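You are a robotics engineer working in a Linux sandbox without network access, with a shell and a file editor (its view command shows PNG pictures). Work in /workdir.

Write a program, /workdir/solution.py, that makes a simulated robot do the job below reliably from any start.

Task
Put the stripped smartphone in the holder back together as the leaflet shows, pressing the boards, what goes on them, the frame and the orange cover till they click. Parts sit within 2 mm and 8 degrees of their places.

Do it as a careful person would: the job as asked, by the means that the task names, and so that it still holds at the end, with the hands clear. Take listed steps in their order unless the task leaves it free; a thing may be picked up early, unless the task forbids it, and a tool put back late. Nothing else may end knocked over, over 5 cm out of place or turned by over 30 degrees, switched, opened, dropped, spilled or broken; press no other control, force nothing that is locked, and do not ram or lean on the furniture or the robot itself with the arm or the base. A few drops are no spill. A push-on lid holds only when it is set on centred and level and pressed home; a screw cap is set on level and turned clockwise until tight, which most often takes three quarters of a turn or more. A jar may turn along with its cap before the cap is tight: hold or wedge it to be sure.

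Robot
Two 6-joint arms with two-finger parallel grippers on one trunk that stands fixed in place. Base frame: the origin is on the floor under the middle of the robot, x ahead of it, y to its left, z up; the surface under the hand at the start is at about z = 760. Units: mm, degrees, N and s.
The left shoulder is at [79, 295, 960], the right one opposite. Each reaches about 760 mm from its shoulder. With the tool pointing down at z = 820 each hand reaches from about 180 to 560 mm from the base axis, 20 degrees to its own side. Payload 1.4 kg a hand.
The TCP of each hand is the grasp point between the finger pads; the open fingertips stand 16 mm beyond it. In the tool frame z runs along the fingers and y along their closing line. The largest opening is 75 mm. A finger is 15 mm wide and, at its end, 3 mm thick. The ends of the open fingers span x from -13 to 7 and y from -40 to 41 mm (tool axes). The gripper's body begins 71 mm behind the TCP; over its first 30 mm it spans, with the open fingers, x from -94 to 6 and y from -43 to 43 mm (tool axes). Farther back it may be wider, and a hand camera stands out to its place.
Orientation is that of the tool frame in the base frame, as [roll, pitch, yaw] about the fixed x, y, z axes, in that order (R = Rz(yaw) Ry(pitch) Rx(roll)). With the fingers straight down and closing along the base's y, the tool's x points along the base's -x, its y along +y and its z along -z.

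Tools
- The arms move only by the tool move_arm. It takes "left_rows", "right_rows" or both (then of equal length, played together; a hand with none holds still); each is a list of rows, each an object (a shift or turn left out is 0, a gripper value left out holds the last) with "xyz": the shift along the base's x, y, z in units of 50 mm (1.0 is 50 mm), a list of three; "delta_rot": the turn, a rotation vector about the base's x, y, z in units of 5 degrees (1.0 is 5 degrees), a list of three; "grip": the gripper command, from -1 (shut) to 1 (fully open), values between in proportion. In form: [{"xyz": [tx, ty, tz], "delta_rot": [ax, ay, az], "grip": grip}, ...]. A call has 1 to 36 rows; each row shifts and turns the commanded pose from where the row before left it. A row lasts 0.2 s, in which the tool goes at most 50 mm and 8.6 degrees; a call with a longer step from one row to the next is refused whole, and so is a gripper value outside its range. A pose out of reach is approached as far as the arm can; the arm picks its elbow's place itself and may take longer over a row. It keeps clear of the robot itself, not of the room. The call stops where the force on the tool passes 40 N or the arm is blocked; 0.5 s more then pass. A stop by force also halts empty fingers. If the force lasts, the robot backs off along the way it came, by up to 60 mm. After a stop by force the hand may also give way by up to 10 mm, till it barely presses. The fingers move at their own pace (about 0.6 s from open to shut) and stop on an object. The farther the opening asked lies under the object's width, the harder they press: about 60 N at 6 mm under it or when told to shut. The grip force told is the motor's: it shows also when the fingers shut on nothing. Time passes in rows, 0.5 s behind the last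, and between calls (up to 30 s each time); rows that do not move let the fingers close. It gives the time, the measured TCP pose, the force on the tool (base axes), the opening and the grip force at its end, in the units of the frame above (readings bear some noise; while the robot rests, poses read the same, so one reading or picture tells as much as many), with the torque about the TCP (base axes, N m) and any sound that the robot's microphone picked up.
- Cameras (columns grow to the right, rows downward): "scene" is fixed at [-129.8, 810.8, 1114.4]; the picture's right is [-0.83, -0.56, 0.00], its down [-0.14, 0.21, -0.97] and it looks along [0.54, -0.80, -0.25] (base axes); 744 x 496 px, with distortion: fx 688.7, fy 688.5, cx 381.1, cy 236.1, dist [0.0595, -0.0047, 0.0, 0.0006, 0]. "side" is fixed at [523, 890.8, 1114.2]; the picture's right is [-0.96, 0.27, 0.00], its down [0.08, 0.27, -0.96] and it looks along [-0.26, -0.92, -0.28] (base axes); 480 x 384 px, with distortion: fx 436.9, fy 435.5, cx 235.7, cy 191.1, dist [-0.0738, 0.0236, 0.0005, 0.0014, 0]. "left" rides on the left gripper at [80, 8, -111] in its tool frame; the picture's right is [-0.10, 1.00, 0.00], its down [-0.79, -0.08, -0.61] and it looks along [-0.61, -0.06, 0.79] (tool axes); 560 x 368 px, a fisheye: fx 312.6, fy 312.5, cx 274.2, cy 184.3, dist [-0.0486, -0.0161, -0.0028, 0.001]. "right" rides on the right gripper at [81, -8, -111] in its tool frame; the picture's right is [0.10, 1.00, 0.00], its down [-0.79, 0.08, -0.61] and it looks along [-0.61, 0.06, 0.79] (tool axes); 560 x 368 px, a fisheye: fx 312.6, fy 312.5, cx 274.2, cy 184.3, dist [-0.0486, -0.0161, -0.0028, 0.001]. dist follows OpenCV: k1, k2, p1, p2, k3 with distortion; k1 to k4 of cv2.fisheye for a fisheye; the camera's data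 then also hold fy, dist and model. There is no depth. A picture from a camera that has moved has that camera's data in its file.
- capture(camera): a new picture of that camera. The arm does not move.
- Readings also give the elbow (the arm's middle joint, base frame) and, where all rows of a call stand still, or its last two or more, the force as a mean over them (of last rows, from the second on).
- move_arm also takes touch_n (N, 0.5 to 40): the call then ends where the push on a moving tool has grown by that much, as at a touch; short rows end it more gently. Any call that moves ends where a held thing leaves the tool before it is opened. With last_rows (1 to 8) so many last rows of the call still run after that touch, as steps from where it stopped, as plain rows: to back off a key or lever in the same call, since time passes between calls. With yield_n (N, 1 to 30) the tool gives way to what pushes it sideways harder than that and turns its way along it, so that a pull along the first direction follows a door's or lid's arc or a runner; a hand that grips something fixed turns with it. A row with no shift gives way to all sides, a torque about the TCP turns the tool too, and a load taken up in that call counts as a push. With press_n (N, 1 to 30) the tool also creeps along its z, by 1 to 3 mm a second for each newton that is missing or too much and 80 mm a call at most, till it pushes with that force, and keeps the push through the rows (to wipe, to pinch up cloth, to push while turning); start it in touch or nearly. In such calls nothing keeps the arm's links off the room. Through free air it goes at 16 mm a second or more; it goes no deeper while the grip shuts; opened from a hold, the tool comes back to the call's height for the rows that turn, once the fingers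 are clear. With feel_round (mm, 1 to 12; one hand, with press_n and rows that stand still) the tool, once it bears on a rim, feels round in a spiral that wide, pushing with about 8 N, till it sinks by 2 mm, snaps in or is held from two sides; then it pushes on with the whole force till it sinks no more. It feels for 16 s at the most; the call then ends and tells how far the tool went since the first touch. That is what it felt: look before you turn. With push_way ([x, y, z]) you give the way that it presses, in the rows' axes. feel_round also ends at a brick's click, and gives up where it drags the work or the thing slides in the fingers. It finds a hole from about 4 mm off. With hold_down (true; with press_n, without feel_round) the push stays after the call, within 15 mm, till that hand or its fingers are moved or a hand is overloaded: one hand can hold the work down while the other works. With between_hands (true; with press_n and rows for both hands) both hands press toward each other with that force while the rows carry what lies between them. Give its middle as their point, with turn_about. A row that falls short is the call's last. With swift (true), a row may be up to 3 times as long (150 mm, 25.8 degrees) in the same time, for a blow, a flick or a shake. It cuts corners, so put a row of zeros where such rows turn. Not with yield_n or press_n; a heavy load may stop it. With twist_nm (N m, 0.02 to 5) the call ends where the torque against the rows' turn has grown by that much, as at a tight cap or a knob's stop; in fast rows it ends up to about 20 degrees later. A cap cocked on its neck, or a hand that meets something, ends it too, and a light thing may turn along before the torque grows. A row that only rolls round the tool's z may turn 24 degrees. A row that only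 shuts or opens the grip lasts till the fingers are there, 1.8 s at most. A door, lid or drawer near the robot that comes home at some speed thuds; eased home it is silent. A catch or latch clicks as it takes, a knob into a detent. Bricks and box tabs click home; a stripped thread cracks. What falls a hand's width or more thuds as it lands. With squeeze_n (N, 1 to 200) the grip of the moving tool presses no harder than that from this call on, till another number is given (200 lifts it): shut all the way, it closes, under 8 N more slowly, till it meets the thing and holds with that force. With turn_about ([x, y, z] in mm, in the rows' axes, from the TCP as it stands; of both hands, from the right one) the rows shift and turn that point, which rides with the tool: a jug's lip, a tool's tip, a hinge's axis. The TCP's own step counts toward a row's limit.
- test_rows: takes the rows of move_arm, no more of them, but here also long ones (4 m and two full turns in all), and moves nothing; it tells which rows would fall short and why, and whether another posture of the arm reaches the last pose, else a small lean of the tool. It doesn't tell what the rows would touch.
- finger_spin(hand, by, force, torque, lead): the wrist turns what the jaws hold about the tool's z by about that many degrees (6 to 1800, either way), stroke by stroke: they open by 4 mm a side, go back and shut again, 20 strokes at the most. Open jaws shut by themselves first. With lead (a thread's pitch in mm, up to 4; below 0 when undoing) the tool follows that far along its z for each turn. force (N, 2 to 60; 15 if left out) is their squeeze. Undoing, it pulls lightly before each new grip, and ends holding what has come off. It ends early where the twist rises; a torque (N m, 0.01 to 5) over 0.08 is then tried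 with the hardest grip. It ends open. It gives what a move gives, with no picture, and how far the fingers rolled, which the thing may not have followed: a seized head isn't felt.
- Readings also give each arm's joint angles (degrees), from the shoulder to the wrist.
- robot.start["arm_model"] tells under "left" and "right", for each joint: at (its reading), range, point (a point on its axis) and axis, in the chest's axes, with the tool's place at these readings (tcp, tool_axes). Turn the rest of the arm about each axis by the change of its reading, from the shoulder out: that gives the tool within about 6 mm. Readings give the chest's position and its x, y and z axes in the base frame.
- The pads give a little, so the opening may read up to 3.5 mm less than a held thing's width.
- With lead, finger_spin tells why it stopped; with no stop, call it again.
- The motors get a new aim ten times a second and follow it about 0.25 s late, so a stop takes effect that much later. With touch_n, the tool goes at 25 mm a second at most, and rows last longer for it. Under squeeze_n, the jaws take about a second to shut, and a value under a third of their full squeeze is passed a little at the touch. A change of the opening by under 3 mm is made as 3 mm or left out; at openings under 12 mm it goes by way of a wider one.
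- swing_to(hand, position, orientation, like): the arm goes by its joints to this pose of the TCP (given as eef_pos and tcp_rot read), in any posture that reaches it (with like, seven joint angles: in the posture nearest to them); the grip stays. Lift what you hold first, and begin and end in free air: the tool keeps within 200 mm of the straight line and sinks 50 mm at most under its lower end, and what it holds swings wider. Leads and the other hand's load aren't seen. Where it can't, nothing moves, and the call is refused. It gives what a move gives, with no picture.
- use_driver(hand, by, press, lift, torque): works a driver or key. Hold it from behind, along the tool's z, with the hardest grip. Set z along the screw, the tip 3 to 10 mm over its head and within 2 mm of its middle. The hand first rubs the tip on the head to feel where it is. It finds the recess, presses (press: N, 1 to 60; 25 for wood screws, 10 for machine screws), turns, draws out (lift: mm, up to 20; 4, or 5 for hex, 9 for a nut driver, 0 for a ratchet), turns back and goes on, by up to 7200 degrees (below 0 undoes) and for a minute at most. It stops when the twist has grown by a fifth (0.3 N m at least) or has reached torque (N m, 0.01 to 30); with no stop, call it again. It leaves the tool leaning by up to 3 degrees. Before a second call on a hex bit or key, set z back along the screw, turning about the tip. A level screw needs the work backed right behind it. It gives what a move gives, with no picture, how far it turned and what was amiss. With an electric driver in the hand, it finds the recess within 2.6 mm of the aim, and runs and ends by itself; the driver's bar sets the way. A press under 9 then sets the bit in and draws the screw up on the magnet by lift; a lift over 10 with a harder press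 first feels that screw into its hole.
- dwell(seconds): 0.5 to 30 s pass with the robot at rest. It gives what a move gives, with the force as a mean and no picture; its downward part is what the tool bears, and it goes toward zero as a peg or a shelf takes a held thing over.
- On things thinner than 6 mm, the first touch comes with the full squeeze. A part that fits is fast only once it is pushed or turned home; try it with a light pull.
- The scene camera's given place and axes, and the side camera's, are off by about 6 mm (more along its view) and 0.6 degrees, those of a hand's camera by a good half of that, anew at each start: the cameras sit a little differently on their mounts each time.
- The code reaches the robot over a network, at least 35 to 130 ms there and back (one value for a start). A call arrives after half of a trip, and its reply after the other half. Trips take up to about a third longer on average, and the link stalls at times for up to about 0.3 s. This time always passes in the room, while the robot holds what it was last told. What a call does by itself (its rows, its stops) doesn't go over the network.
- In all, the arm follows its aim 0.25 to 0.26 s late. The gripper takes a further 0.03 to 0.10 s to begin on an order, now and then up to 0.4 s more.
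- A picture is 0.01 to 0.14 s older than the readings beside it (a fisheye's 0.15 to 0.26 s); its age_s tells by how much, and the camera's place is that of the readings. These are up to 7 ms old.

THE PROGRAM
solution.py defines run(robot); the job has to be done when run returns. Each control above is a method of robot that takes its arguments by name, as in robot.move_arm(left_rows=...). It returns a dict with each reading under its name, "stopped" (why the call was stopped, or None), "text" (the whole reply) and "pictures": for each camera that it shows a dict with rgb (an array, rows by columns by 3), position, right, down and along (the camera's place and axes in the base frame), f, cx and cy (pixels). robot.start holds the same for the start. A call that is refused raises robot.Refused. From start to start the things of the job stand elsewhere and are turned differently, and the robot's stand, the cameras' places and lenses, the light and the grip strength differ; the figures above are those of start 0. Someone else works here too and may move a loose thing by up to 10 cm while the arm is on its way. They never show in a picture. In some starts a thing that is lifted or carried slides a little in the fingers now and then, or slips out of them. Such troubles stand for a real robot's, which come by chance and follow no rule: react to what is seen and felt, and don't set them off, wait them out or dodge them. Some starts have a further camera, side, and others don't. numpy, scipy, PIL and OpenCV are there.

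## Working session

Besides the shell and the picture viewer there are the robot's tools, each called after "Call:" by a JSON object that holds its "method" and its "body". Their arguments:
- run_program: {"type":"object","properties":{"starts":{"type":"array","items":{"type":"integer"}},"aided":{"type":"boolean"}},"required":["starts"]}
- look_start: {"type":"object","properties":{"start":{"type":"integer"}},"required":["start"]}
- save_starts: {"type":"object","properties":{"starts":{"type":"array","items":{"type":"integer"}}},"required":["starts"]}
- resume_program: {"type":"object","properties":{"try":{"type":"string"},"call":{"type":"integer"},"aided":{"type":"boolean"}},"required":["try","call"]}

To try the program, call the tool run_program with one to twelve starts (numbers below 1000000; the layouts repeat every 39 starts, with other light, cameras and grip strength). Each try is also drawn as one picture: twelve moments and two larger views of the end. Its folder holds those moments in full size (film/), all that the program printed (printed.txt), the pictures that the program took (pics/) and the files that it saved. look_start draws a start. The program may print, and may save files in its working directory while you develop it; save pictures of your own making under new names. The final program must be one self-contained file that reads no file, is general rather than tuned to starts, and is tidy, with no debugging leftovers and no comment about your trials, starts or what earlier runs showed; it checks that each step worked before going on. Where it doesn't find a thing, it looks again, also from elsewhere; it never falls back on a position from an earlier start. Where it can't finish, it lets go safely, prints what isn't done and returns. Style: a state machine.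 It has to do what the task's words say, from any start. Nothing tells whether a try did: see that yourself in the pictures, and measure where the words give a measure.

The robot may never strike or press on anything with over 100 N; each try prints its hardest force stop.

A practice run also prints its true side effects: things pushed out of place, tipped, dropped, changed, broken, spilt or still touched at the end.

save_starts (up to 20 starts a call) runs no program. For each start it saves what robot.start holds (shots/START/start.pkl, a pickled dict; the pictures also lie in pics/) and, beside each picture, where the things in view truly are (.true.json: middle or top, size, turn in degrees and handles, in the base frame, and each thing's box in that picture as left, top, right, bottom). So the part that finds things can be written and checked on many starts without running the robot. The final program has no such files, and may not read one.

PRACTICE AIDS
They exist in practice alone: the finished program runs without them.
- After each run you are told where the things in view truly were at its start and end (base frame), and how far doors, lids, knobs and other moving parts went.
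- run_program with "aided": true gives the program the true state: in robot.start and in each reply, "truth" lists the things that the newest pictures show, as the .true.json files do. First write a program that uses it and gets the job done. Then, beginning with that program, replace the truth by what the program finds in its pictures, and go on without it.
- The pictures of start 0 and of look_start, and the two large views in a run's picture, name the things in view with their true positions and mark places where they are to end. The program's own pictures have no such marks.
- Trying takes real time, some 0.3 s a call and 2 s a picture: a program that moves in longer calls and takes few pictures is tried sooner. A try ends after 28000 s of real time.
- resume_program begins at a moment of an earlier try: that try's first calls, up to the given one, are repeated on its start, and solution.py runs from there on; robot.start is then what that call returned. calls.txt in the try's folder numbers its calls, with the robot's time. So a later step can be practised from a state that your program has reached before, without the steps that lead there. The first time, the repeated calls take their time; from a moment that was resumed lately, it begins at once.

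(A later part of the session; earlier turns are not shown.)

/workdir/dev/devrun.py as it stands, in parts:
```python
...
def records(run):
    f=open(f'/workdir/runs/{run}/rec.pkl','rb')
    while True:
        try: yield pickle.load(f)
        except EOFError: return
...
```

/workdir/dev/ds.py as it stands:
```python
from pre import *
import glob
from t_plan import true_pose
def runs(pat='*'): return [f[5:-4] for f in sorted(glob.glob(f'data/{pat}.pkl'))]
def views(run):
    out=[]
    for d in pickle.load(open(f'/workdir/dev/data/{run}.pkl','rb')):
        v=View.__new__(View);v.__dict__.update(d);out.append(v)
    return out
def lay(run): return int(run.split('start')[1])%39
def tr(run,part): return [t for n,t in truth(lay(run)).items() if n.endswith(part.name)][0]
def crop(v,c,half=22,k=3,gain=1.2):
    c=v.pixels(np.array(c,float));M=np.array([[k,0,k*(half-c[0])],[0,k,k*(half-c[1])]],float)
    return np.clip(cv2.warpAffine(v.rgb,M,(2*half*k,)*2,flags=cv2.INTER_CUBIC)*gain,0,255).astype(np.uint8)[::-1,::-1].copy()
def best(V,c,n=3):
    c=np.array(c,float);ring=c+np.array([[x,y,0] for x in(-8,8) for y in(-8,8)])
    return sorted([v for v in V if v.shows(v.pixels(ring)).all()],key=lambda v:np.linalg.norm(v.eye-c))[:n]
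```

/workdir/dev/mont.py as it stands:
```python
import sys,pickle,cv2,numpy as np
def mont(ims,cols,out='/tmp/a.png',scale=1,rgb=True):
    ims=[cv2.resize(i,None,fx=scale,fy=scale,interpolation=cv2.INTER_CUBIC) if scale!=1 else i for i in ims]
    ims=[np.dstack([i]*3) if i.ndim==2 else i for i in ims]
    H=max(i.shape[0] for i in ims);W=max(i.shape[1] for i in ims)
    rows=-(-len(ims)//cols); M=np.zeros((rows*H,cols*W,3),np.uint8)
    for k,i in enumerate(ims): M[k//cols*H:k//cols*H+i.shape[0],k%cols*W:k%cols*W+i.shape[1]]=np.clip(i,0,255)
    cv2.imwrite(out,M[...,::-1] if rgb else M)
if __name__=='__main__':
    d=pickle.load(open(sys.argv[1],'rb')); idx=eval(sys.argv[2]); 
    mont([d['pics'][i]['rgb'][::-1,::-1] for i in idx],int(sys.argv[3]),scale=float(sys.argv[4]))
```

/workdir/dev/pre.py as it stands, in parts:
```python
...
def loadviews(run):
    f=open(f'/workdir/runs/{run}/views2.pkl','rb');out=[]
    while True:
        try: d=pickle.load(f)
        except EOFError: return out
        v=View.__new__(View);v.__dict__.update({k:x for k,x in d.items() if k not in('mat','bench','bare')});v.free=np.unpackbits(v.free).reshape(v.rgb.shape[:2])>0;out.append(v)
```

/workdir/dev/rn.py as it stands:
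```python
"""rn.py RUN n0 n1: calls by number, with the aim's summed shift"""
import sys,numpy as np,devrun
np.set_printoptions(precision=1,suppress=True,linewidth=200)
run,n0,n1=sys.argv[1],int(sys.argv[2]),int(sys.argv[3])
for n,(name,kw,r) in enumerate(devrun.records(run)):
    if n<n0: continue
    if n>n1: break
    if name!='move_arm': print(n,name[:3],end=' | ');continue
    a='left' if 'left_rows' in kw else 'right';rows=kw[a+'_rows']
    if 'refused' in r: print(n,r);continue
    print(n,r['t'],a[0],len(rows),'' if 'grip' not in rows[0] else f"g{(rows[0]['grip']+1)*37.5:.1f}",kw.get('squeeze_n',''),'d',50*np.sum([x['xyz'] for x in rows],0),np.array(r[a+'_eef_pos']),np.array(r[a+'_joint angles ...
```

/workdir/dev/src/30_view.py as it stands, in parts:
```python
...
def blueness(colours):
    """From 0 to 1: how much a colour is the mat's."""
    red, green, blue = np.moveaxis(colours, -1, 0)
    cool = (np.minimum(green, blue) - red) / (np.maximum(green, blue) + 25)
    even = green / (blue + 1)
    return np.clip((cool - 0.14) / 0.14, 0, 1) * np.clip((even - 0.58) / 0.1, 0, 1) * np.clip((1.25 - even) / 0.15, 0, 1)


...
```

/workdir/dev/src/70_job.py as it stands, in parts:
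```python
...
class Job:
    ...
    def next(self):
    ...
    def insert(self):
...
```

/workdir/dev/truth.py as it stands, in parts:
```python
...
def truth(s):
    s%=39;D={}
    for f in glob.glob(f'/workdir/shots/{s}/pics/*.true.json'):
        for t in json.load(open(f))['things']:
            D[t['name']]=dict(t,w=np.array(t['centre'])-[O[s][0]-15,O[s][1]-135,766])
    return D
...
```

```bash
cd /workdir/dev; for d in ../runs/02[0-9]*; do [ -f $d/log.txt ] && awk -v d=${d##*/} '/^== /{on=($2=="PICK"||$2=="INSERT"||$2=="LAY_DOWN")&&$3=="link"; if($3=="link"&&($2=="CHECK"||$2=="NEXT"||$2=="PRESS"))printf " %s",substr($2,1,2)} /^== PLAN link/{pl=1} pl&&/hold/{printf "\n%s %s %s",d,$4,$5;pl=0} on&&/at grasp/{sub(/.*at grasp/,"");gsub(/[][]/," ");printf " | n%s z%s elb%d",$1,$4,$10} on&&/missed/{printf " MISSED %s",$3} on&&/shut/{printf " w%s out%s",$2,$4} on&&/TROUBLE/{printf " TROUBLE"} on&&/landed/{sub(/.*->/,"");gsub(/[][]/,"");printf " L(%s,%s,%s;%s)",$1,$2,$3,$5}' $d/log.txt; done | sed 's/_start/ /' | cut -c1-220; echo
```

```text
023 40 -90, 3) | nTrue z-0.08 elb57 w-1.0 out L(0.07,-1.14,0.29;-0.0) L(-0.12,-1.07,0.32;0.0) L(-0.24,-0.98,0.35;-0.1) L(-0.1,-1.02,0.26;-0.2) L(0.7,-1.25,0.31;-0.1) L(0.13,-1.3,0.16;-0.1) L(0.28,-1.39,0.03;0.1) L(0.51,-
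023 40 90, -2)
023 40 90, 0)
023 40 90, -2) | nTrue z-0.15 elb47 w-0.7 out L(1.01,-1.44,-2.78;-0.1) L(1.13,-0.73,-3.12;-0.0) L(0.11,2.04,-2.13;0.0) L(-0.59,-2.27,-1.46;-0.0) L(0.21,0.45,-1.17;-0.1) CH
023 40 90, -3)
023 44 90, 4) TROUBLE
023 44 90, 4) | nTrue z0.05 elb20 w-0.9 out L(-1.11,2.41,1.07;0.1) L(-0.89,1.2,0.77;0.1) L(-0.14,1.47,0.97;0.1) L(-0.35,1.65,0.71;0.2) L(-0.38,1.82,0.55;0.3) L(2.09,1.56,0.7;-0.1) L(2.36,0.08,0.61;0.1) L(-0.58,2.01,0.43;
023 44 -90, -3) | nTrue z0.93 elb37 w-0.9 out L(0.38,0.37,-0.77;-0.0) TROUBLE NE
023 44 -90, -3) | nTrue z-0.04 elb62 w-0.9 out L(-0.14,-0.22,0.11;-0.0) TROUBLE NE
023 44 -90, -2) | nTrue z0.9 elb53 w-0.9 out L(-0.11,0.7,-0.64;0.1) TROUBLE NE
023 44 -90, -3) | nTrue z-1.1 elb63 w-0.9 out L(0.58,0.48,-1.;0.1) TROUBLE NE
023 44 -90, -2) | nTrue z-0.63 elb53 w-1.2 out L(0.52,0.29,-0.49;0.1) TROUBLE NE
023 44 90, 4) | nTrue z-0.41 elb53 w-0.9 out L(0.02,0.59,0.99;0.3) TROUBLE NE
023 44 -90, -3) | nTrue z-1.18 elb37 w-0.9 out L(-0.07,0.49,0.37;0.1) TROUBLE NE
023 44 -90, -2) | nTrue z-1.06 elb53 w-0.9 out L(0.59,0.52,-0.55;0.2) TROUBLE NE
023 48 90, 0) | nTrue z-0.63 elb34 w-1.0 out L(-0.13,0.93,1.83;0.1) L(-0.25,0.73,1.39;0.1) L(-0.7,0.58,1.31;-0.1) CH PR CH NE
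023 49 -90, 0) | nTrue z-0.28 elb29 w-1.0 out L(1.14,2.25,1.93;0.1) L(0.19,2.07,2.22;0.0) L(0.25,1.47,2.89;0.3) L(1.58,0.15,5.6;0.2) L(-1.64,2.,2.03;0.0) L(-1.58,2.03,2.06;0.2) L(1.49,-0.27,5.49;-0.1) L(1.39,-0.22,5.36;-
023 49 90, 0) NE NE
023 49 -90, 2)
023 49 -90, 2) | nTrue z0.37 elb71 w-7.0 out NE
023 62 90, 0) | nTrue z0.54 elb29 w-0.8 out L(-0.13,0.13,1.9;-0.1) CH NE
027 117 -90, 0) | n2 z-0.01 elb135 w-1.1 out2.66 L(-1.99,1.88,-0.3;-0.1) L(0.15,0.31,-0.3;-0.1) L(-0.52,-0.41,-0.3;-0.2) CH PR CH NE NE NE
027 131 -90, -3) | n5 z0.25 elb150 w-1.3 out2.69 L(0.55,-0.01,1.77;-0.1) L(0.5,0.68,1.7;-0.0) CH PR CH NE
027 137 90, -2) | n3 z-0.54 elb96 MISSED 42.5
027 137 90, -2) | n6 z0.26 elb93 MISSED 42.5
027 137 90, -3) | n2 z0.38 elb85 w-1.5 out2.87 L(0.43,-1.,2.44;-0.2) CH NE
027 141 90, 0) | n10 z-2.03 elb119 MISSED 42.6
027 141 -90, 0) | n5 z0.32 elb121 MISSED 41.6
027 141 -90, 0) | n4 z-0.51 elb120 w-1.2 out2.49 L(0.85,-0.42,4.06;-0.4) L(-0.33,-0.54,2.24;-0.1) CH PR CH NE
027 143 90, 0) | n2 z0.32 elb118 w-1.3 out2.45 L(-0.23,-0.3,1.34;0.1) L(-0.36,-0.56,0.92;-0.0) CH PR CH NE
029 156 -90, 1) | n7 z0.05 elb141 w-1.4 out1.19 | n0 z-0.05 elb141 w-1.4 out1.47 L(-0.27,-0.76,2.05;-0.1) CH PR CH NE
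029 162 90, 0) | n2 z0.12 elb133 w-1.2 out1.52 L(-0.16,0.14,2.27;0.2) CH PR CH NE
029 167 90, 0) | n10 z-0.73 elb37 MISSED 11.5 NE NE NE NE NE
029 167 -90, 0)
029 169 90, 0)
029 169 90, 0) | n4 z-0.56 elb105 w-1.4 out2.08 L(0.36,-0.15,1.91;-0.1) CH PR CH NE CH PR CH NE CH PR CH NE
029 170 -90, -3) | n8 z-0.17 elb150 w-1.3 out2.46 L(0.54,0.33,2.64;0.4) CH PR CH NE
029 174 90, 4) | n3 z-0.66 elb93 w-1.1 out3.48 L(-0.23,0.04,1.23;-0.0) CH PR CH NE CH PR CH NE
029 178 -90, -3) | n5 z0.36 elb84 w-1.1 out0.91 | n1 z0.19 elb84 w-1.1 out1.38 L(0.71,0.16,3.03;-0.1) CH PR CH NE
029 182 90, 0) | n4 z-0.41 elb119 w-1.4 out1.77 L(-0.68,-0.62,2.06;-0.0) CH PR CH NE
029 186 90, -2) | n7 z-0.64 elb68 w-1.4 out1.95 TROUBLE NE NE
029 186 -90, 2) | n10 z-4.52 elb84 MISSED 8.7
029 186 90, 0) | n10 z-2.91 elb81 MISSED 46.2 NE
029 194 90, 3) | n2 z-0.98 elb78 w-1.2 out2.37 L(0.33,0.89,1.75;0.1) CH PR CH NE
```

```bash
cd /workdir/dev; cat ov.py; python - <<'E'
from pre import *
for r,t0,t1 in(('029_start167',1291,1335),('029_start186',1818,1850)):
    T={n:x[2].get('t') for n,x in enumerate(devrun.records(r))};t=0
    for n in T: t=T[n] or t;T[n]=t
    print([v.n for v in loadviews(r) if t0<T[v.n]<t1])
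E
```

```text
"""ov.py RUN n n .. [RUN n ..]: plain and overlaid zooms of the views with these call numbers"""
from over import *
PT={p.name:p for p in make_parts()};ims=[]
for a in sys.argv[1:]:
    if 'start' in a: V={v.n:v for v in loadviews(a)};continue
    v=V[int(a)];p=PT[v.tag[1]];pose_=getattr(v,'part',Bench().seat(p));k=150/int(max(30,p.radius*2.6))
    ims+=[draw(v,p,pose_,k,plain=True),draw(v,p,pose_,k)]
mont(ims,6)
[898, 900, 903, 914, 919, 921, 923]
[1325, 1327, 1332, 1340, 1342, 1347]
```

```bash
cd /workdir/dev; cat > vs.py <<'E'
"""vs.py RUN n n .. [RUN n ..]: the middle of the views with these call numbers"""
from pre import *
from mont import mont
ims=[];full='-f' in sys.argv
for a in sys.argv[1:]:
    if a=='-f': continue
    if 'start' in a: V={v.n:v for v in loadviews(a)};continue
    im=V[int(a)].rgb;im=cv2.resize(im,None,fx=.8,fy=.8,interpolation=cv2.INTER_AREA) if full else cv2.resize(im[95:275,160:385],None,fx=2,fy=2,interpolation=cv2.INTER_CUBIC)
    im=np.clip(im*1.3,0,255).astype(np.uint8);cv2.putText(im,a,(2,13),0,.5,(255,255,0),1);ims.append(im)
mont(ims,4)
E
python vs.py 029_start167 900 903 914 919 029_start186 1327 1332 1340 1342; python rn.py 029_start167 912 918 | cut -c1-200; python rn.py 029_start186 1339 1346 | cut -c1-200
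```

```text
912 1311.1 l 3   d [-1.   0.3 -3.2] [ 392.7 -111.5  787.7] [45.7 70.6 38.1 71.4 87.9 98.9] F [-0.7  0.1  0.4] w 18.6 0.0  
913 1312.4 l 3   d [ 0.7 -0.9  1.1] [ 394.1 -113.1  790. ] [45.8 70.5 37.7 71.3 88.1 98.9] F [-6.   5.6 -0.4] w 18.6 0.1  
914 cap | 915 1315.1 l 7 g0.0 45 d [0. 0. 0.] [ 398.  -116.6  793.6] [45.7 70.2 37.5 70.5 88.1 99. ] F [ 0.3 -0.3  0. ] w 0.0 11.5  
916 1317.8 l 7 g17.0 10 d [0. 0. 0.] [ 395.8 -114.5  791.3] [45.7 70.2 38.  70.7 88.1 99. ] F [-0.9  1.4  0.6] w 17.0 0.1  
917 1319.7 l 6   d [ 1.8 -1.2 16.3] [ 394.6 -113.8  801.2] [45.8 69.3 37.4 72.2 88.1 99. ] F [ 6.  -6.1 -0.6] w 17.0 0.0  
918 1322.1 l 8 g75.0  d [16.7 22.3 10. ] [413.  -93.6 818.9] [37.  71.  36.1 73.4 68.3 88.9] F [-8.7  5.3 -0.8] w 74.8 0.0  
1339 1839.3 l 3   d [-0.2 -0.1 -0.9] [440.3 309.  784.5] [-5.2 57.4 68.6 67.3 85.2 15.5] F [-1.1  0.2  0. ] w 18.6 0.1  
1340 cap | 1341 1842.1 l 7 g0.0 45 d [0. 0. 0.] [440.2 309.1 784.5] [-5.2 57.4 68.6 67.3 85.3 15.5] F [-0.8  0.3  0. ] w 5.6 51.3  
1342 cap | 1343 1844.5 l 8   d [ 0.   0.1 22. ] [442.2 309.6 805.4] [-5.3 55.5 66.9 70.6 85.3 15.5] F [-2.8 -0.8 -1. ] w 5.6 51.5  
1344 1845.0 l 21   d [ 162.2 -237.8   12.5] [439.1 309.5 807.5] [-5.3 55.5 66.9 71.5 85.3 15.5] F [-2.5 -0.8 -1. ] w 0.0 5.5 stopped in row 1 (left hand): the held thing left the tool; the comman 
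1345 1846.8 l 6   d [ 0.1 -0.  15. ] [438.6 308.8 819.1] [-5.2 54.7 65.7 73.7 85.2 15.5] F [-0.9  0.2 -1.2] w 0.0 5.0  
1346 1848.8 l 6 g75.0  d [ 17.   12.7 -13.4] [456.7 322.1 812.3] [-8.6 64.4 50.5 82.5 82.2 20.1] F [-7.  -1.  -0.1] w 74.4 0.1  
```

View /tmp/a.png

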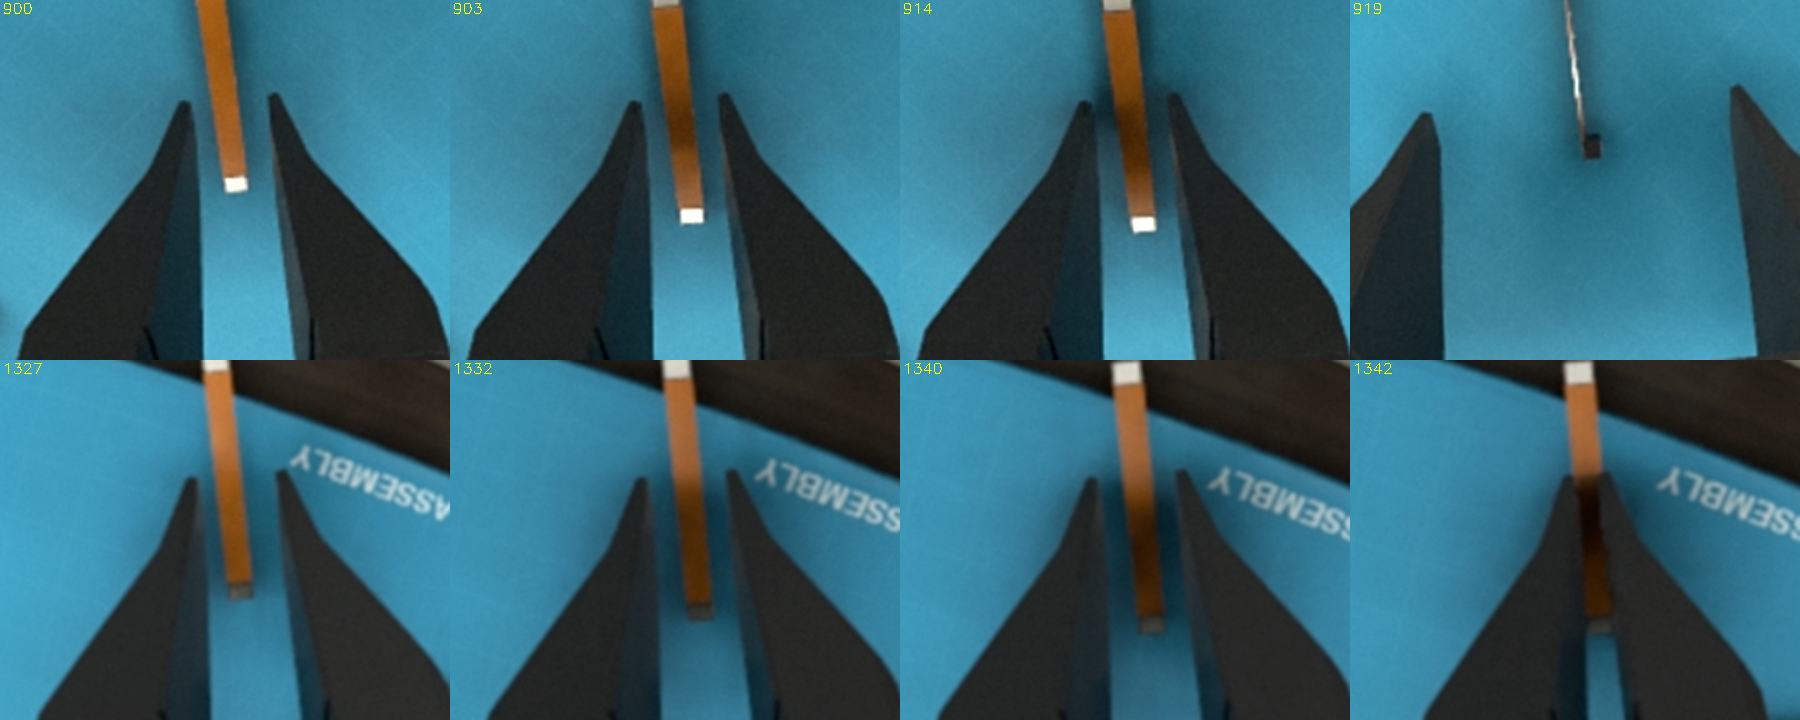

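```bash
cd /workdir/dev; cat > t_drift.py <<'E'
import sys,glob,numpy as np,devrun
np.set_printoptions(precision=1,suppress=True,linewidth=200)
X=[]
for d in sorted(glob.glob('/workdir/runs/'+sys.argv[1])):
    last={}
    for n,(name,kw,r) in enumerate(devrun.records(d.split('/')[-1])):
        if name!='move_arm' or 'refused' in r: continue
        a='left' if 'left_rows' in kw else 'right';p=np.array(r[a+'_eef_pos']);J=np.array(r[a+'_joint angles'])
        if kw.get('squeeze_n')==45 and kw[a+'_rows'][0].get('grip')==-1 and a in last: X.append([J[3],np.linalg.norm(p-last[a][0]),(p-last[a][0])[2],last[a][1],J[1],J[4],J[5]])
        last[a]=p,np.abs(r[a+'_force']).max()
X=np.array(X)
for lo,hi in((0,35),(35,45),(45,55),(55,70),(70,100),(100,180)):
    Y=X[(X[:,0]>lo)&(X[:,0]<=hi)];print(lo,hi,len(Y),np.sort(Y[:,1])[::-1][:12],'med',np.median(Y[:,1]).round(2) if len(Y) else '')
print(X[X[:,1]>2][np.argsort(X[X[:,1]>2][:,0])])
E
python t_drift.py '02[79]*'
```

```text
0 35 0 [] med 
35 45 7 [6.4 5.  1.2 1.1 0.6 0.4 0.1] med 1.13
45 55 28 [3.3 3.  2.4 2.1 1.9 1.6 1.5 1.4 1.4 1.2 1.1 1. ] med 0.78
55 70 77 [17.6  3.   2.8  2.5  1.9  1.6  1.6  1.5  1.4  1.2  1.1  1.1] med 0.51
70 100 257 [15.2 12.   7.6  4.7  4.5  2.7  2.6  2.6  2.5  2.5  2.4  2.4] med 0.44
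100 180 194 [8.3 7.8 7.6 7.4 5.  4.1 2.9 2.3 2.1 1.8 1.6 1.5] med 0.37
[[ 37.5   6.4   3.6   6.   70.2  70.5  88.1]
 [ 41.5   5.    4.7   1.1  67.6  70.6  87.2]
 [ 48.7   3.    2.6   1.1  62.5  67.4  87.3]
 [ 50.8   2.1   1.3   0.7  69.2  77.1 113.4]
 [ 52.9   2.4   2.1   2.5  61.7  52.8  91.4]
 [ 53.2   3.3  -2.3   3.8  67.5  54.4  62.2]
 [ 57.7   2.5   2.3   1.3  60.   60.8  90.3]
 [ 58.1   3.   -2.2   5.9  60.4  60.5  90.3]
 [ 60.2  17.6   0.1   1.2  56.4  69.1  89.3]
 [ 69.4   2.8  -2.5   1.5  54.7  57.2  89.8]
 [ 70.5   4.5   0.    5.2  53.6  62.9  94.9]
 [ 70.8   2.5   1.4   4.9  53.6  55.8  88.9]
 [ 71.2   2.4   0.9   2.   52.7  54.3  88.9]
 [ 71.3   2.7   1.6   6.7  52.6  56.2  88.6]
 [ 71.8  12.   11.5   1.9  54.3  54.6  72.9]
 [ 75.1   2.2   1.1   3.4  51.4  51.   89.6]
 [ 76.8   2.5   1.3   1.   49.9  50.4  91.9]
 [ 80.2   4.7   1.8   5.   50.4  55.6 105.9]
 [ 80.3  15.2   6.6   1.2  47.4  55.2  87.6]
 [ 81.7   7.6  -1.7  32.6  49.4  60.3  96.8]
 [ 82.9   2.6   1.4   1.7  47.1  52.1  92.4]
 [ 83.    2.4   2.3   1.2  44.2  53.8  87.6]
 [ 88.9   2.    0.7   1.4  46.5  16.2 116.9]
 [ 98.4   2.6  -0.3   2.8  41.2  14.6 119.5]
 [100.5   7.8  -0.2  13.2  39.7  13.3 120. ]
 [100.6   5.   -2.8  11.   40.2   4.7 113.6]
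 [103.1   2.9   0.2   2.   36.8  15.3 112.7]
 [107.8   7.6   1.2   1.2  34.8   5.2 117.3]
 [111.5   2.1   0.5   2.2  34.    3.3 117.9]
 [119.    8.3   8.    0.9  24.   33.8  90.6]
 [119.8   4.1   0.3   1.9  25.8  34.8  89.3]
 [120.    7.4  -0.1  16.1  26.2  35.3  88.5]
 [138.2   2.3   0.2  30.7  14.9  28.5  89.3]]
```

```bash
cd /workdir/dev; cat t_stock.py t_ex.py; grep -E "found" ../runs/029_start186/log.txt | grep -E "cover|strip|clip"; python - <<'E'
from pre import *
for r,t0,t1 in(('029_start167',1317,1372),('029_start186',1845,1887)):
    T={n:x[2].get('t') for n,x in enumerate(devrun.records(r))};t=0
    for n in T: t=T[n] or t;T[n]=t
    print([v.n for v in loadviews(r) if t0<T[v.n]<t1])
E
```

```text
from ds import *
from t_plan import true_pose
def report(run,V):
    TR=truth(lay(run));parts=make_parts();t=time.process_time()
    F=take_stock(V,parts,[HOLDER_CORNERS,KNOB_CORNERS],[],SURVEY_ROUNDS);out=[];sc=[]
    for p in parts:
        q,tilt=true_pose(p,TR);c=tr(run,p)['w']
        if p not in F: out.append(f'MISSING {p.name} {c} tilt {tilt}');sc.append('--');continue
        f=F[p];m=apply(f.pose,p.middle);e=np.linalg.norm((m-c)[:2]);n=360/p.symmetry;dy=(heading(f.pose)-heading(q)+n/2)%n-n/2;ft=np.degrees(np.arccos(min(1,f.pose[2,2])));sc.append(f'{f.score*100:.0f}')
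        if e>4 or (abs(dy)>16 and p.symmetry<12 and tilt<50) or abs(ft-tilt)>9 or abs(m[2]-c[2])>3.5 or f.score<.25 or tilt>15: out.append(f'{"WRONG "+str(m.round()) if e>8 else ""}{p.name} {c} e {e:.1f} dz {m[2]-c[2]:.1f} dy {dy:.0f} tilt {ft:.0f}/{tilt} sc {f.score:.2f}')
    print(run,len(V),f'cpu {time.process_time()-t:.0f}',' '.join(sc),end='');print('',*out,sep='\n    ',flush=True)
if __name__=='__main__':
    S.DEBUG='-d' in sys.argv
    for pat in sys.argv[1:]:
      for run in runs(pat): report(run,views(run))
"""t_ex.py RUNPAT: redo the EXAMINE searches on stored views"""
from t_plan import *
import glob,re
def examines(run):
    R=list(devrun.records(run));T=np.maximum.accumulate([r.get('t',0) for _,_,r in R]);V=loadviews(run);L=open(f'/workdir/runs/{run}/log.txt').read().split('== ')
    for l in L:
        m=re.match(r'EXAMINE (.*) t ([\d.]+)',l)
        if not m: continue
        n=np.searchsorted(T,float(m[2])+.01);vs=[v for v in V if v.n>=n][:3]
        k=re.search(r'(?:not here|examined \S+ \S+) \[([^\]]*)\]',l)
        if k and len(vs)==3: yield m[1],float(m[2]),np.array(k[1].split(),float)[:2],vs,l
if __name__=='__main__':
  S.DEBUG=2*('-d' in sys.argv)
  for pat in sys.argv[1].split(','):
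   for run in sorted(glob.glob('/workdir/runs/'+pat)):
    run=run.split('/')[-1];s=int(run.split('start')[-1]);_,b=stub(s%39);TR=truth(s);done=Counter()
    for name,t,at,vs,l in examines(run):
        p=[p for p in b.parts if p.name==name][0];key=name,tuple((at/12).round())
        if not p.small or done[key] or over_holder(at): continue
        done[key]+=1;c=time.process_time()
        hid=[HOLDER_CORNERS,KNOB_CORNERS]+[silhouette(o,q) for o,q in b.poses.items() if o is not p and b.parts.index(o)>b.parts.index(p)]
        f=take_stock(vs,[p],hid,[],[(-.6,True,.04)],at).get(p);tr=[x for n,x in TR.items() if n.endswith(name)][0]
        print(run[-3:],int(t),name[:6],at.round(),'true',tr['w'].round(),tr['tilt'],'->',f and (f'{f.score:.2f} {f.level}',apply(f.pose,p.middle).round().tolist(),int(np.degrees(np.arccos(np.clip(f.pose[2,2],-1,1))))),f'{time.process_time()-c:.0f}s',flush=True)
  found connector clip 0.67 6.8 [  8.9  146.91   6.8    0.     0.    -2.68]
  found link strip 0.65 0.0 [-164.28  219.02    0.      0.      0.    115.35]
  found rear cover -0.00 -6.0 [114.8   88.4   -6.     0.     0.    -3.99]
  found link strip 0.86 0.0 [-166.32  218.56    0.      0.      0.    116.02]
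  found connector clip 0.53 6.8 [  14.36 -279.85    6.8     0.      0.     24.67]
  found rear cover 0.00 0.0 [ -3.2  -29.6    0.     0.     0.   171.33]
  found link strip 0.68 0.0 [-109.26 -302.28    0.      0.      0.     48.  ]
  found connector clip 0.39 6.8 [  13.05 -238.      6.8     0.      0.     27.32]
  found rear cover -0.06 0.0 [-121.6  -257.2     0.      0.      0.     44.68]
  found link strip 0.86 0.0 [-167.44  218.14    0.      0.      0.    115.35]
  found connector clip 0.48 6.8 [  -0.09 -275.39    6.8     0.      0.    119.34]
  found rear cover -0.00 0.0 [ -0.4  -1.6   0.    0.    0.  172. ]
  found link strip 0.48 0.0 [-110.56 -300.28    0.      0.      0.     48.67]
  found connector clip 0.40 0.0 [-179.39  210.3     0.      0.      0.     15.32]
  found rear cover 0.00 -6.0 [113.2  182.4   -6.     0.     0.     3.32]
  found link strip 0.97 -6.0 [-197.86 -220.14   -6.      0.      0.    122.02]
  found connector clip 0.29 0.0 [-179.22  210.51    0.      0.      0.     15.32]
  found rear cover -0.01 -6.0 [114.    90.8   -6.     0.     0.    -3.99]
[919, 921, 923]
[1347, 1349, 1351]
```

```bash
cd /workdir/dev; python - <<'E'
from pre import *
print({n:(t['w'].round().tolist(),t['yaw'],t['tilt']) for n,t in truth(186).items() if n.split()[-1] in('cover','strip','clip','frame')})
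V=loadviews('029_start186');print([(v.n,v.tag[0]) for v in V[:13]])
E
python vs.py -f 029_start186 $(python - <<'E'
from pre import *
V=loadviews('029_start186');print(*[v.n for v in V[:12]])
E
) 2>&1 | tail -1; python - <<'E'
import sys;sys.path.insert(0,'/workdir/dev')
from pre import *
from mont import mont
V=loadviews('029_start186')[:12]
mont([cv2.resize(np.clip(v.rgb*1.2,0,255).astype(np.uint8),None,fx=.8,fy=.8,interpolation=cv2.INTER_AREA) for v in V],4)
E
```

```text
{'link strip': ([-164.0, 219.0, 0.0], -155.0, 5), 'connector clip': ([-97.0, -75.0, 9.0], -90.0, 0), 'mid frame': ([-49.0, 324.0, 5.0], 14.0, 0), 'rear cover': ([-121.0, -256.0, 5.0], -42.0, 0)}
[(23, 'right'), (23, 'right'), (23, 'right'), (23, 'right'), (23, 'right'), (23, 'right'), (23, 'right'), (23, 'right'), (23, 'right'), (23, 'right'), (26, 'left'), (30, 'left'), (38, 'left')]
```

View /tmp/a.png

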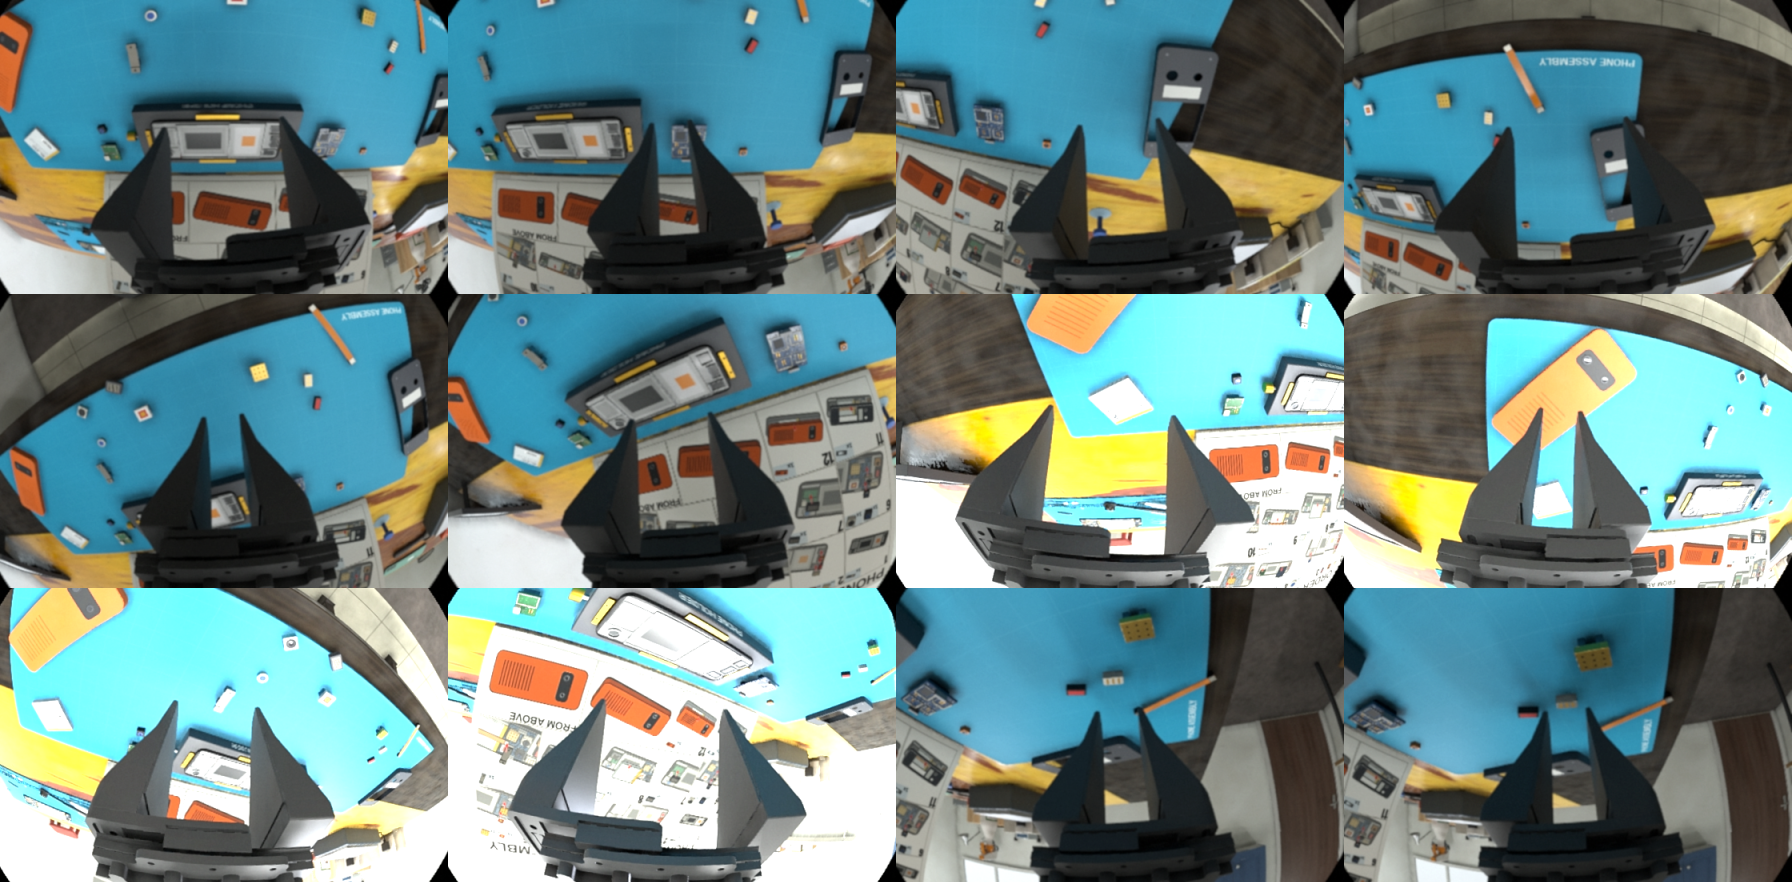

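```bash
cd /workdir/dev; sed -n 140,292p src/30_view.py; cat > t_exp.py <<'E'
from pre import *
import glob
X=[]
for d in sorted(glob.glob('/workdir/runs/02[2-9]*')):
    try: st=next(devrun.records(d.split('/')[-1]))[2]
    except: continue
    for a in('left','right'):
        im=st['pictures'][a]['rgb'].astype(np.float32);m=blueness(im)>.8
        if m.sum()>500: X.append([int(d.split('start')[-1]),a=='right',*np.median(im[m],0),np.percentile(im[m][:,2],90)])
X=np.array(X);X=X[np.unique(X[:,0]*2+X[:,1],return_index=True)[1]];X=X[np.argsort(X[:,4])];print(len(X));print(X[:4],X[len(X)//2],X[-12:],sep='\n')
E
python t_exp.py
```

```text
            flat = np.clip(flat / np.maximum(depth, 1e-3), -1.2, 1.2)
            r2 = (flat * flat).sum(-1, keepdims=True)
            flat = flat * (1 + r2 * (k[0] + r2 * k[1]))
        return flat * self.focal + self.centre

    def pixels(self, points):
        return self.lens(apply(inverse(self.camera), points))

    def shows(self, pixels, seen=None):
        rows, columns = self.free.shape
        u = np.clip(np.rint(pixels[..., 0]).astype(int), 0, columns - 1)
        v = np.clip(np.rint(pixels[..., 1]).astype(int), 0, rows - 1)
        return (self.free if seen is None else seen)[v, u]

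    def colours(self, pixels, image=None):
        flat = pixels.astype(np.float32).reshape(-1, pixels.shape[-2], 2)
        image = self.rgb.astype(np.float32) if image is None else image
        parts = [cv2.remap(image, flat[i:i + 30000], None, cv2.INTER_LINEAR) for i in range(0, len(flat), 30000)]
        return np.concatenate(parts).reshape(*pixels.shape[:-1], -1)

    def plan(self, x, y, z):
        """Colours on a level grid (rows x, columns y), and where they are seen."""
        pixels = self.pixels(np.stack(np.broadcast_arrays(x[:, None], y[None], z), -1))
        return self.colours(pixels), self.shows(pixels)

    def hide_hand(self, mount, margin, cargo=()):
        """Leaves out what the fingers, and any convex things in them, cover."""
        hidden = np.zeros(self.free.shape, np.uint8)
        fingers = [finger_corners(self.opening, side) for side in (-1, 1)]
        for piece in [*(f[:12] for f in fingers), *(f[8:] for f in fingers), *cargo]:
            corners = self.lens(apply(inverse(mount), piece))
            cv2.fillConvexPoly(hidden, cv2.convexHull(np.rint(16 * corners).astype(np.int32)), 1, shift=4)
        hidden = cv2.dilate(hidden, cv2.getStructuringElement(cv2.MORPH_ELLIPSE, (2 * margin + 1,) * 2))
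        v, u = np.indices(hidden.shape)
        self.free = (hidden == 0) & (np.hypot(u - self.centre[0], v - self.centre[1]) < 0.9 * self.focal[0])
        self.free &= (v > 3) & (v < self.centre[1] + 0.3 * self.focal[1]) & (u > 3) & (u < u.max() - 3)


def find_edges(view, placed, edges, reach):
    """Looks across each visible model edge for the picture's edge.

    Returns its offsets (pixels), their strengths, and the offsets' slopes for a twist of the model.
    """
    to_camera = inverse(view.camera) @ placed
    sight = unit(inverse(to_camera)[:3, 3] - edges[:, :3])
    edges = edges[((sight * edges[:, 12:15]).sum(1) > 0.03) | ((sight * edges[:, 15:18]).sum(1) > 0.03)]
    points = apply(to_camera, edges[:, :3])
    pixels = view.lens(points)
    seen = view.shows(pixels)
    edges, points, pixels = edges[seen], points[seen], pixels[seen]
    if not len(edges):
        return np.zeros(0), np.zeros(0), np.zeros((0, 6))
    slopes = np.stack([view.lens(points + 0.01 * axis) - pixels for axis in to_camera[:3, :3].T], 1) / 0.01
    along = unit((slopes * edges[:, 3:6, None]).sum(1))
    across = np.stack([-along[:, 1], along[:, 0]], 1)
    across *= np.where(((slopes * edges[:, 6:9, None]).sum(1) * across).sum(1) < 0, -1, 1)[:, None]
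    steps = np.arange(-reach - 1, reach + 1.01, 0.5)
    grid = (pixels[:, None, None] + steps[:, None, None] * across[:, None, None]
            + np.array([-1.0, 0, 1])[:, None] * along[:, None, None]).astype(np.float32)
    profile = cv2.remap(view.rgb.astype(np.float32), grid.reshape(len(edges), -1, 2), None, cv2.INTER_CUBIC)
    profile = profile.reshape(len(edges), len(steps), 3, 3).mean(2)
    change, steps = profile[:, 2:] - profile[:, :-2], steps[1:-1]
    size = np.linalg.norm(change, axis=2) + 1e-6
    expected = np.maximum((change * edges[:, None, 9:12]).sum(2), 0) ** 2 / size
    response = np.where(edges[:, 9:12].any(1)[:, None], expected, size)
    before, middle, after = response[:, :-2], response[:, 1:-1], response[:, 2:]
    merit = np.where((middle >= before) & (middle >= after), middle, 0) * np.exp(-0.5 * (steps[1:-1] / reach) ** 2)
    best = np.arange(len(edges)), merit.argmax(1)
    a, b, c = before[best], middle[best], after[best]
    offsets = steps[1:-1][best[1]] + 0.25 * np.clip((a - c) / (a - 2 * b + c - 1e-9), -1, 1)
    slopes = (slopes * across[:, None]).sum(2)
    return offsets, np.where(merit[best] > 0, b, 0), np.hstack([slopes, np.cross(edges[:, :3], slopes)])


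@dataclass
class Fit:
    pose: np.ndarray
    information: np.ndarray
    matched: float      # how many sample points lie on an edge of the picture
    share: float        # and what part of the visible ones that is
    resemblance: float = 0.0


def fit_edges(sights, start, information, reaches, expected=None):
    """The pose at which edge models lie best on their pictures; sights are (view, edges) pairs."""
    expected = start if expected is None else expected
    placed, total, matched, count = start, information, 0.0, 0
    for reach in reaches:
        offsets, strengths, slopes = map(np.concatenate, zip(*(
            find_edges(view, placed, edges, reach) for view, edges in sights)))
        trust = strengths ** 2 / (strengths ** 2 + 6.0 ** 2)
        strayed, twist = to_twist(inverse(expected) @ placed), np.zeros(6)
        for width in (0.8, 0.6, 0.4, 0.3, 0.3):
            weights = 4 * trust / (1 + ((offsets - slopes @ twist) / max(width * reach, 0.5)) ** 2) ** 2
            total = (slopes * weights[:, None]).T @ slopes + information
            twist = np.linalg.solve(total, slopes.T @ (weights * offsets) - information @ strayed)
        placed = placed @ from_twist(twist)
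        matched, count = (trust * (np.abs(offsets - slopes @ twist) < 0.7)).sum(), len(offsets)
    return Fit(placed, total, matched, matched / max(count, 1))


def blueness(colours):
    """From 0 to 1: how much a colour is the mat's."""
    red, green, blue = np.moveaxis(colours, -1, 0)
    cool = (np.minimum(green, blue) - red) / (np.maximum(green, blue) + 25)
    even = green / (blue + 1)
    return np.clip((cool - 0.14) / 0.14, 0, 1) * np.clip((even - 0.58) / 0.1, 0, 1) * np.clip((1.25 - even) / 0.15, 0, 1)


def find_mat(views):
    """The mat frame in the base frame, roughly, from pictures whose cameras are in the base frame."""
    cell, best = 5.0, (0.0, None)
    x, y = np.arange(-100, 1100, cell), np.arange(-800, 800, cell)
    votes = np.zeros((len(x), len(y)), np.float32)
    for view in views:
        colours, seen = view.plan(x, y, MAT_HEIGHT)
        blue = blueness(colours)
        votes += seen * (blue - 0.5 * (1 - blue) * (colours[..., 0] > 1.3 * colours[..., 2] + 10) - 0.1)
    u, v = np.meshgrid(np.arange(-50, 51) * cell, np.arange(-80, 81) * cell, indexing="ij")
    for bearing in range(-12, 13, 2):
        local = apply(turn("z", -bearing), np.stack([u, v, 0 * u], -1))
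        depth = np.minimum.reduce([local[..., 0] - MAT[0], MAT[1] - local[..., 0],
                                   local[..., 1] - MAT[2], MAT[3] - local[..., 1]])
        pattern = (np.clip(depth / cell, -1, 1) * (depth > -40)).astype(np.float32)
        scores = cv2.matchTemplate(votes, pattern, cv2.TM_CCORR) / (pattern > 0).sum()
        i, j = np.unravel_index(scores.argmax(), scores.shape)
        if scores[i, j] > best[0]:
            best = scores[i, j], shift(x[i + 50], y[j + 80], MAT_HEIGHT) @ turn("z", bearing)
    return best[1] if best[0] > 0.25 else None


def find_bench(view):
    """Guesses at the bench's pose in a view whose camera pose may be far off."""
    cell = 2.0
    x, y = np.arange(-260, 150, cell), np.arange(-400, 400, cell)
    u, v = np.meshgrid(x[20:-20], y[20:-20], indexing="ij")
    low, low_seen = view.plan(x, y, 0.0)
    high, high_seen = view.plan(x, y, JAW_Z)
    blue = (blueness(low) - 0.5) * low_seen
    yellow = np.clip(5 * (high[..., 1] - high[..., 2]) / (high.sum(-1) + 30), 0, 1) * high_seen
    guesses = []
    for bearing in (-6, -3, 0, 3, 6):
        a, b, _ = np.moveaxis(apply(turn("z", -bearing), np.stack([u, v, 0 * u], -1)), -1, 0)
        depth = np.minimum.reduce([a - MAT[0], MAT[1] - a, b - MAT[2], MAT[3] - b])
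        jaws = sum(((a > x0 - 1) & (a < x1 + 1) & (b > y0) & (b < y1)) for x0, x1, y0, y1 in JAWS).astype(np.float32)
        patterns = ((blue, np.clip(depth / 6, -1, 1) * (np.abs(depth) < 25)),
                    (yellow, 12 * (cv2.GaussianBlur(jaws, (0, 0), 1) - cv2.GaussianBlur(jaws, (0, 0), 3))))
        scores = [cv2.matchTemplate(image.astype(np.float32), pattern.astype(np.float32), cv2.TM_CCORR)
                  for image, pattern in patterns]
        for score in (scores[0] + scores[1], scores[1]):
            i, j = np.unravel_index(score.argmax(), score.shape)
            guesses.append(shift((i - 20) * cell, (j - 20) * cell) @ turn("z", bearing))
    return guesses
84
[[180.   1.  36.  88. 105. 114.]
 [180.   0.  34.  88. 105. 117.]
 [170.   0.  37.  92. 108. 119.]
 [121.   1.  39.  96. 110. 128.]]
[178.   1.  55. 122. 152. 158.]
[[156.   1.  66. 158. 181. 192.]
 [ 38.   0.  64. 153. 181. 193.]
 [194.   0.  63. 150. 184. 198.]
 [ 12.   0.  66. 166. 187. 191.]
 [ 19.   1.  70. 158. 187. 193.]
 [ 24.   1.  63. 155. 189. 205.]
 [129.   0.  57. 157. 194. 198.]
 [ 20.   1.  60. 159. 199. 213.]
 [129.   1.  72. 166. 204. 213.]
 [ 15.   0.  93. 216. 253. 255.]
 [  5.   1. 109. 241. 255. 255.]
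 [186.   1. 128. 255. 255. 255.]]
```

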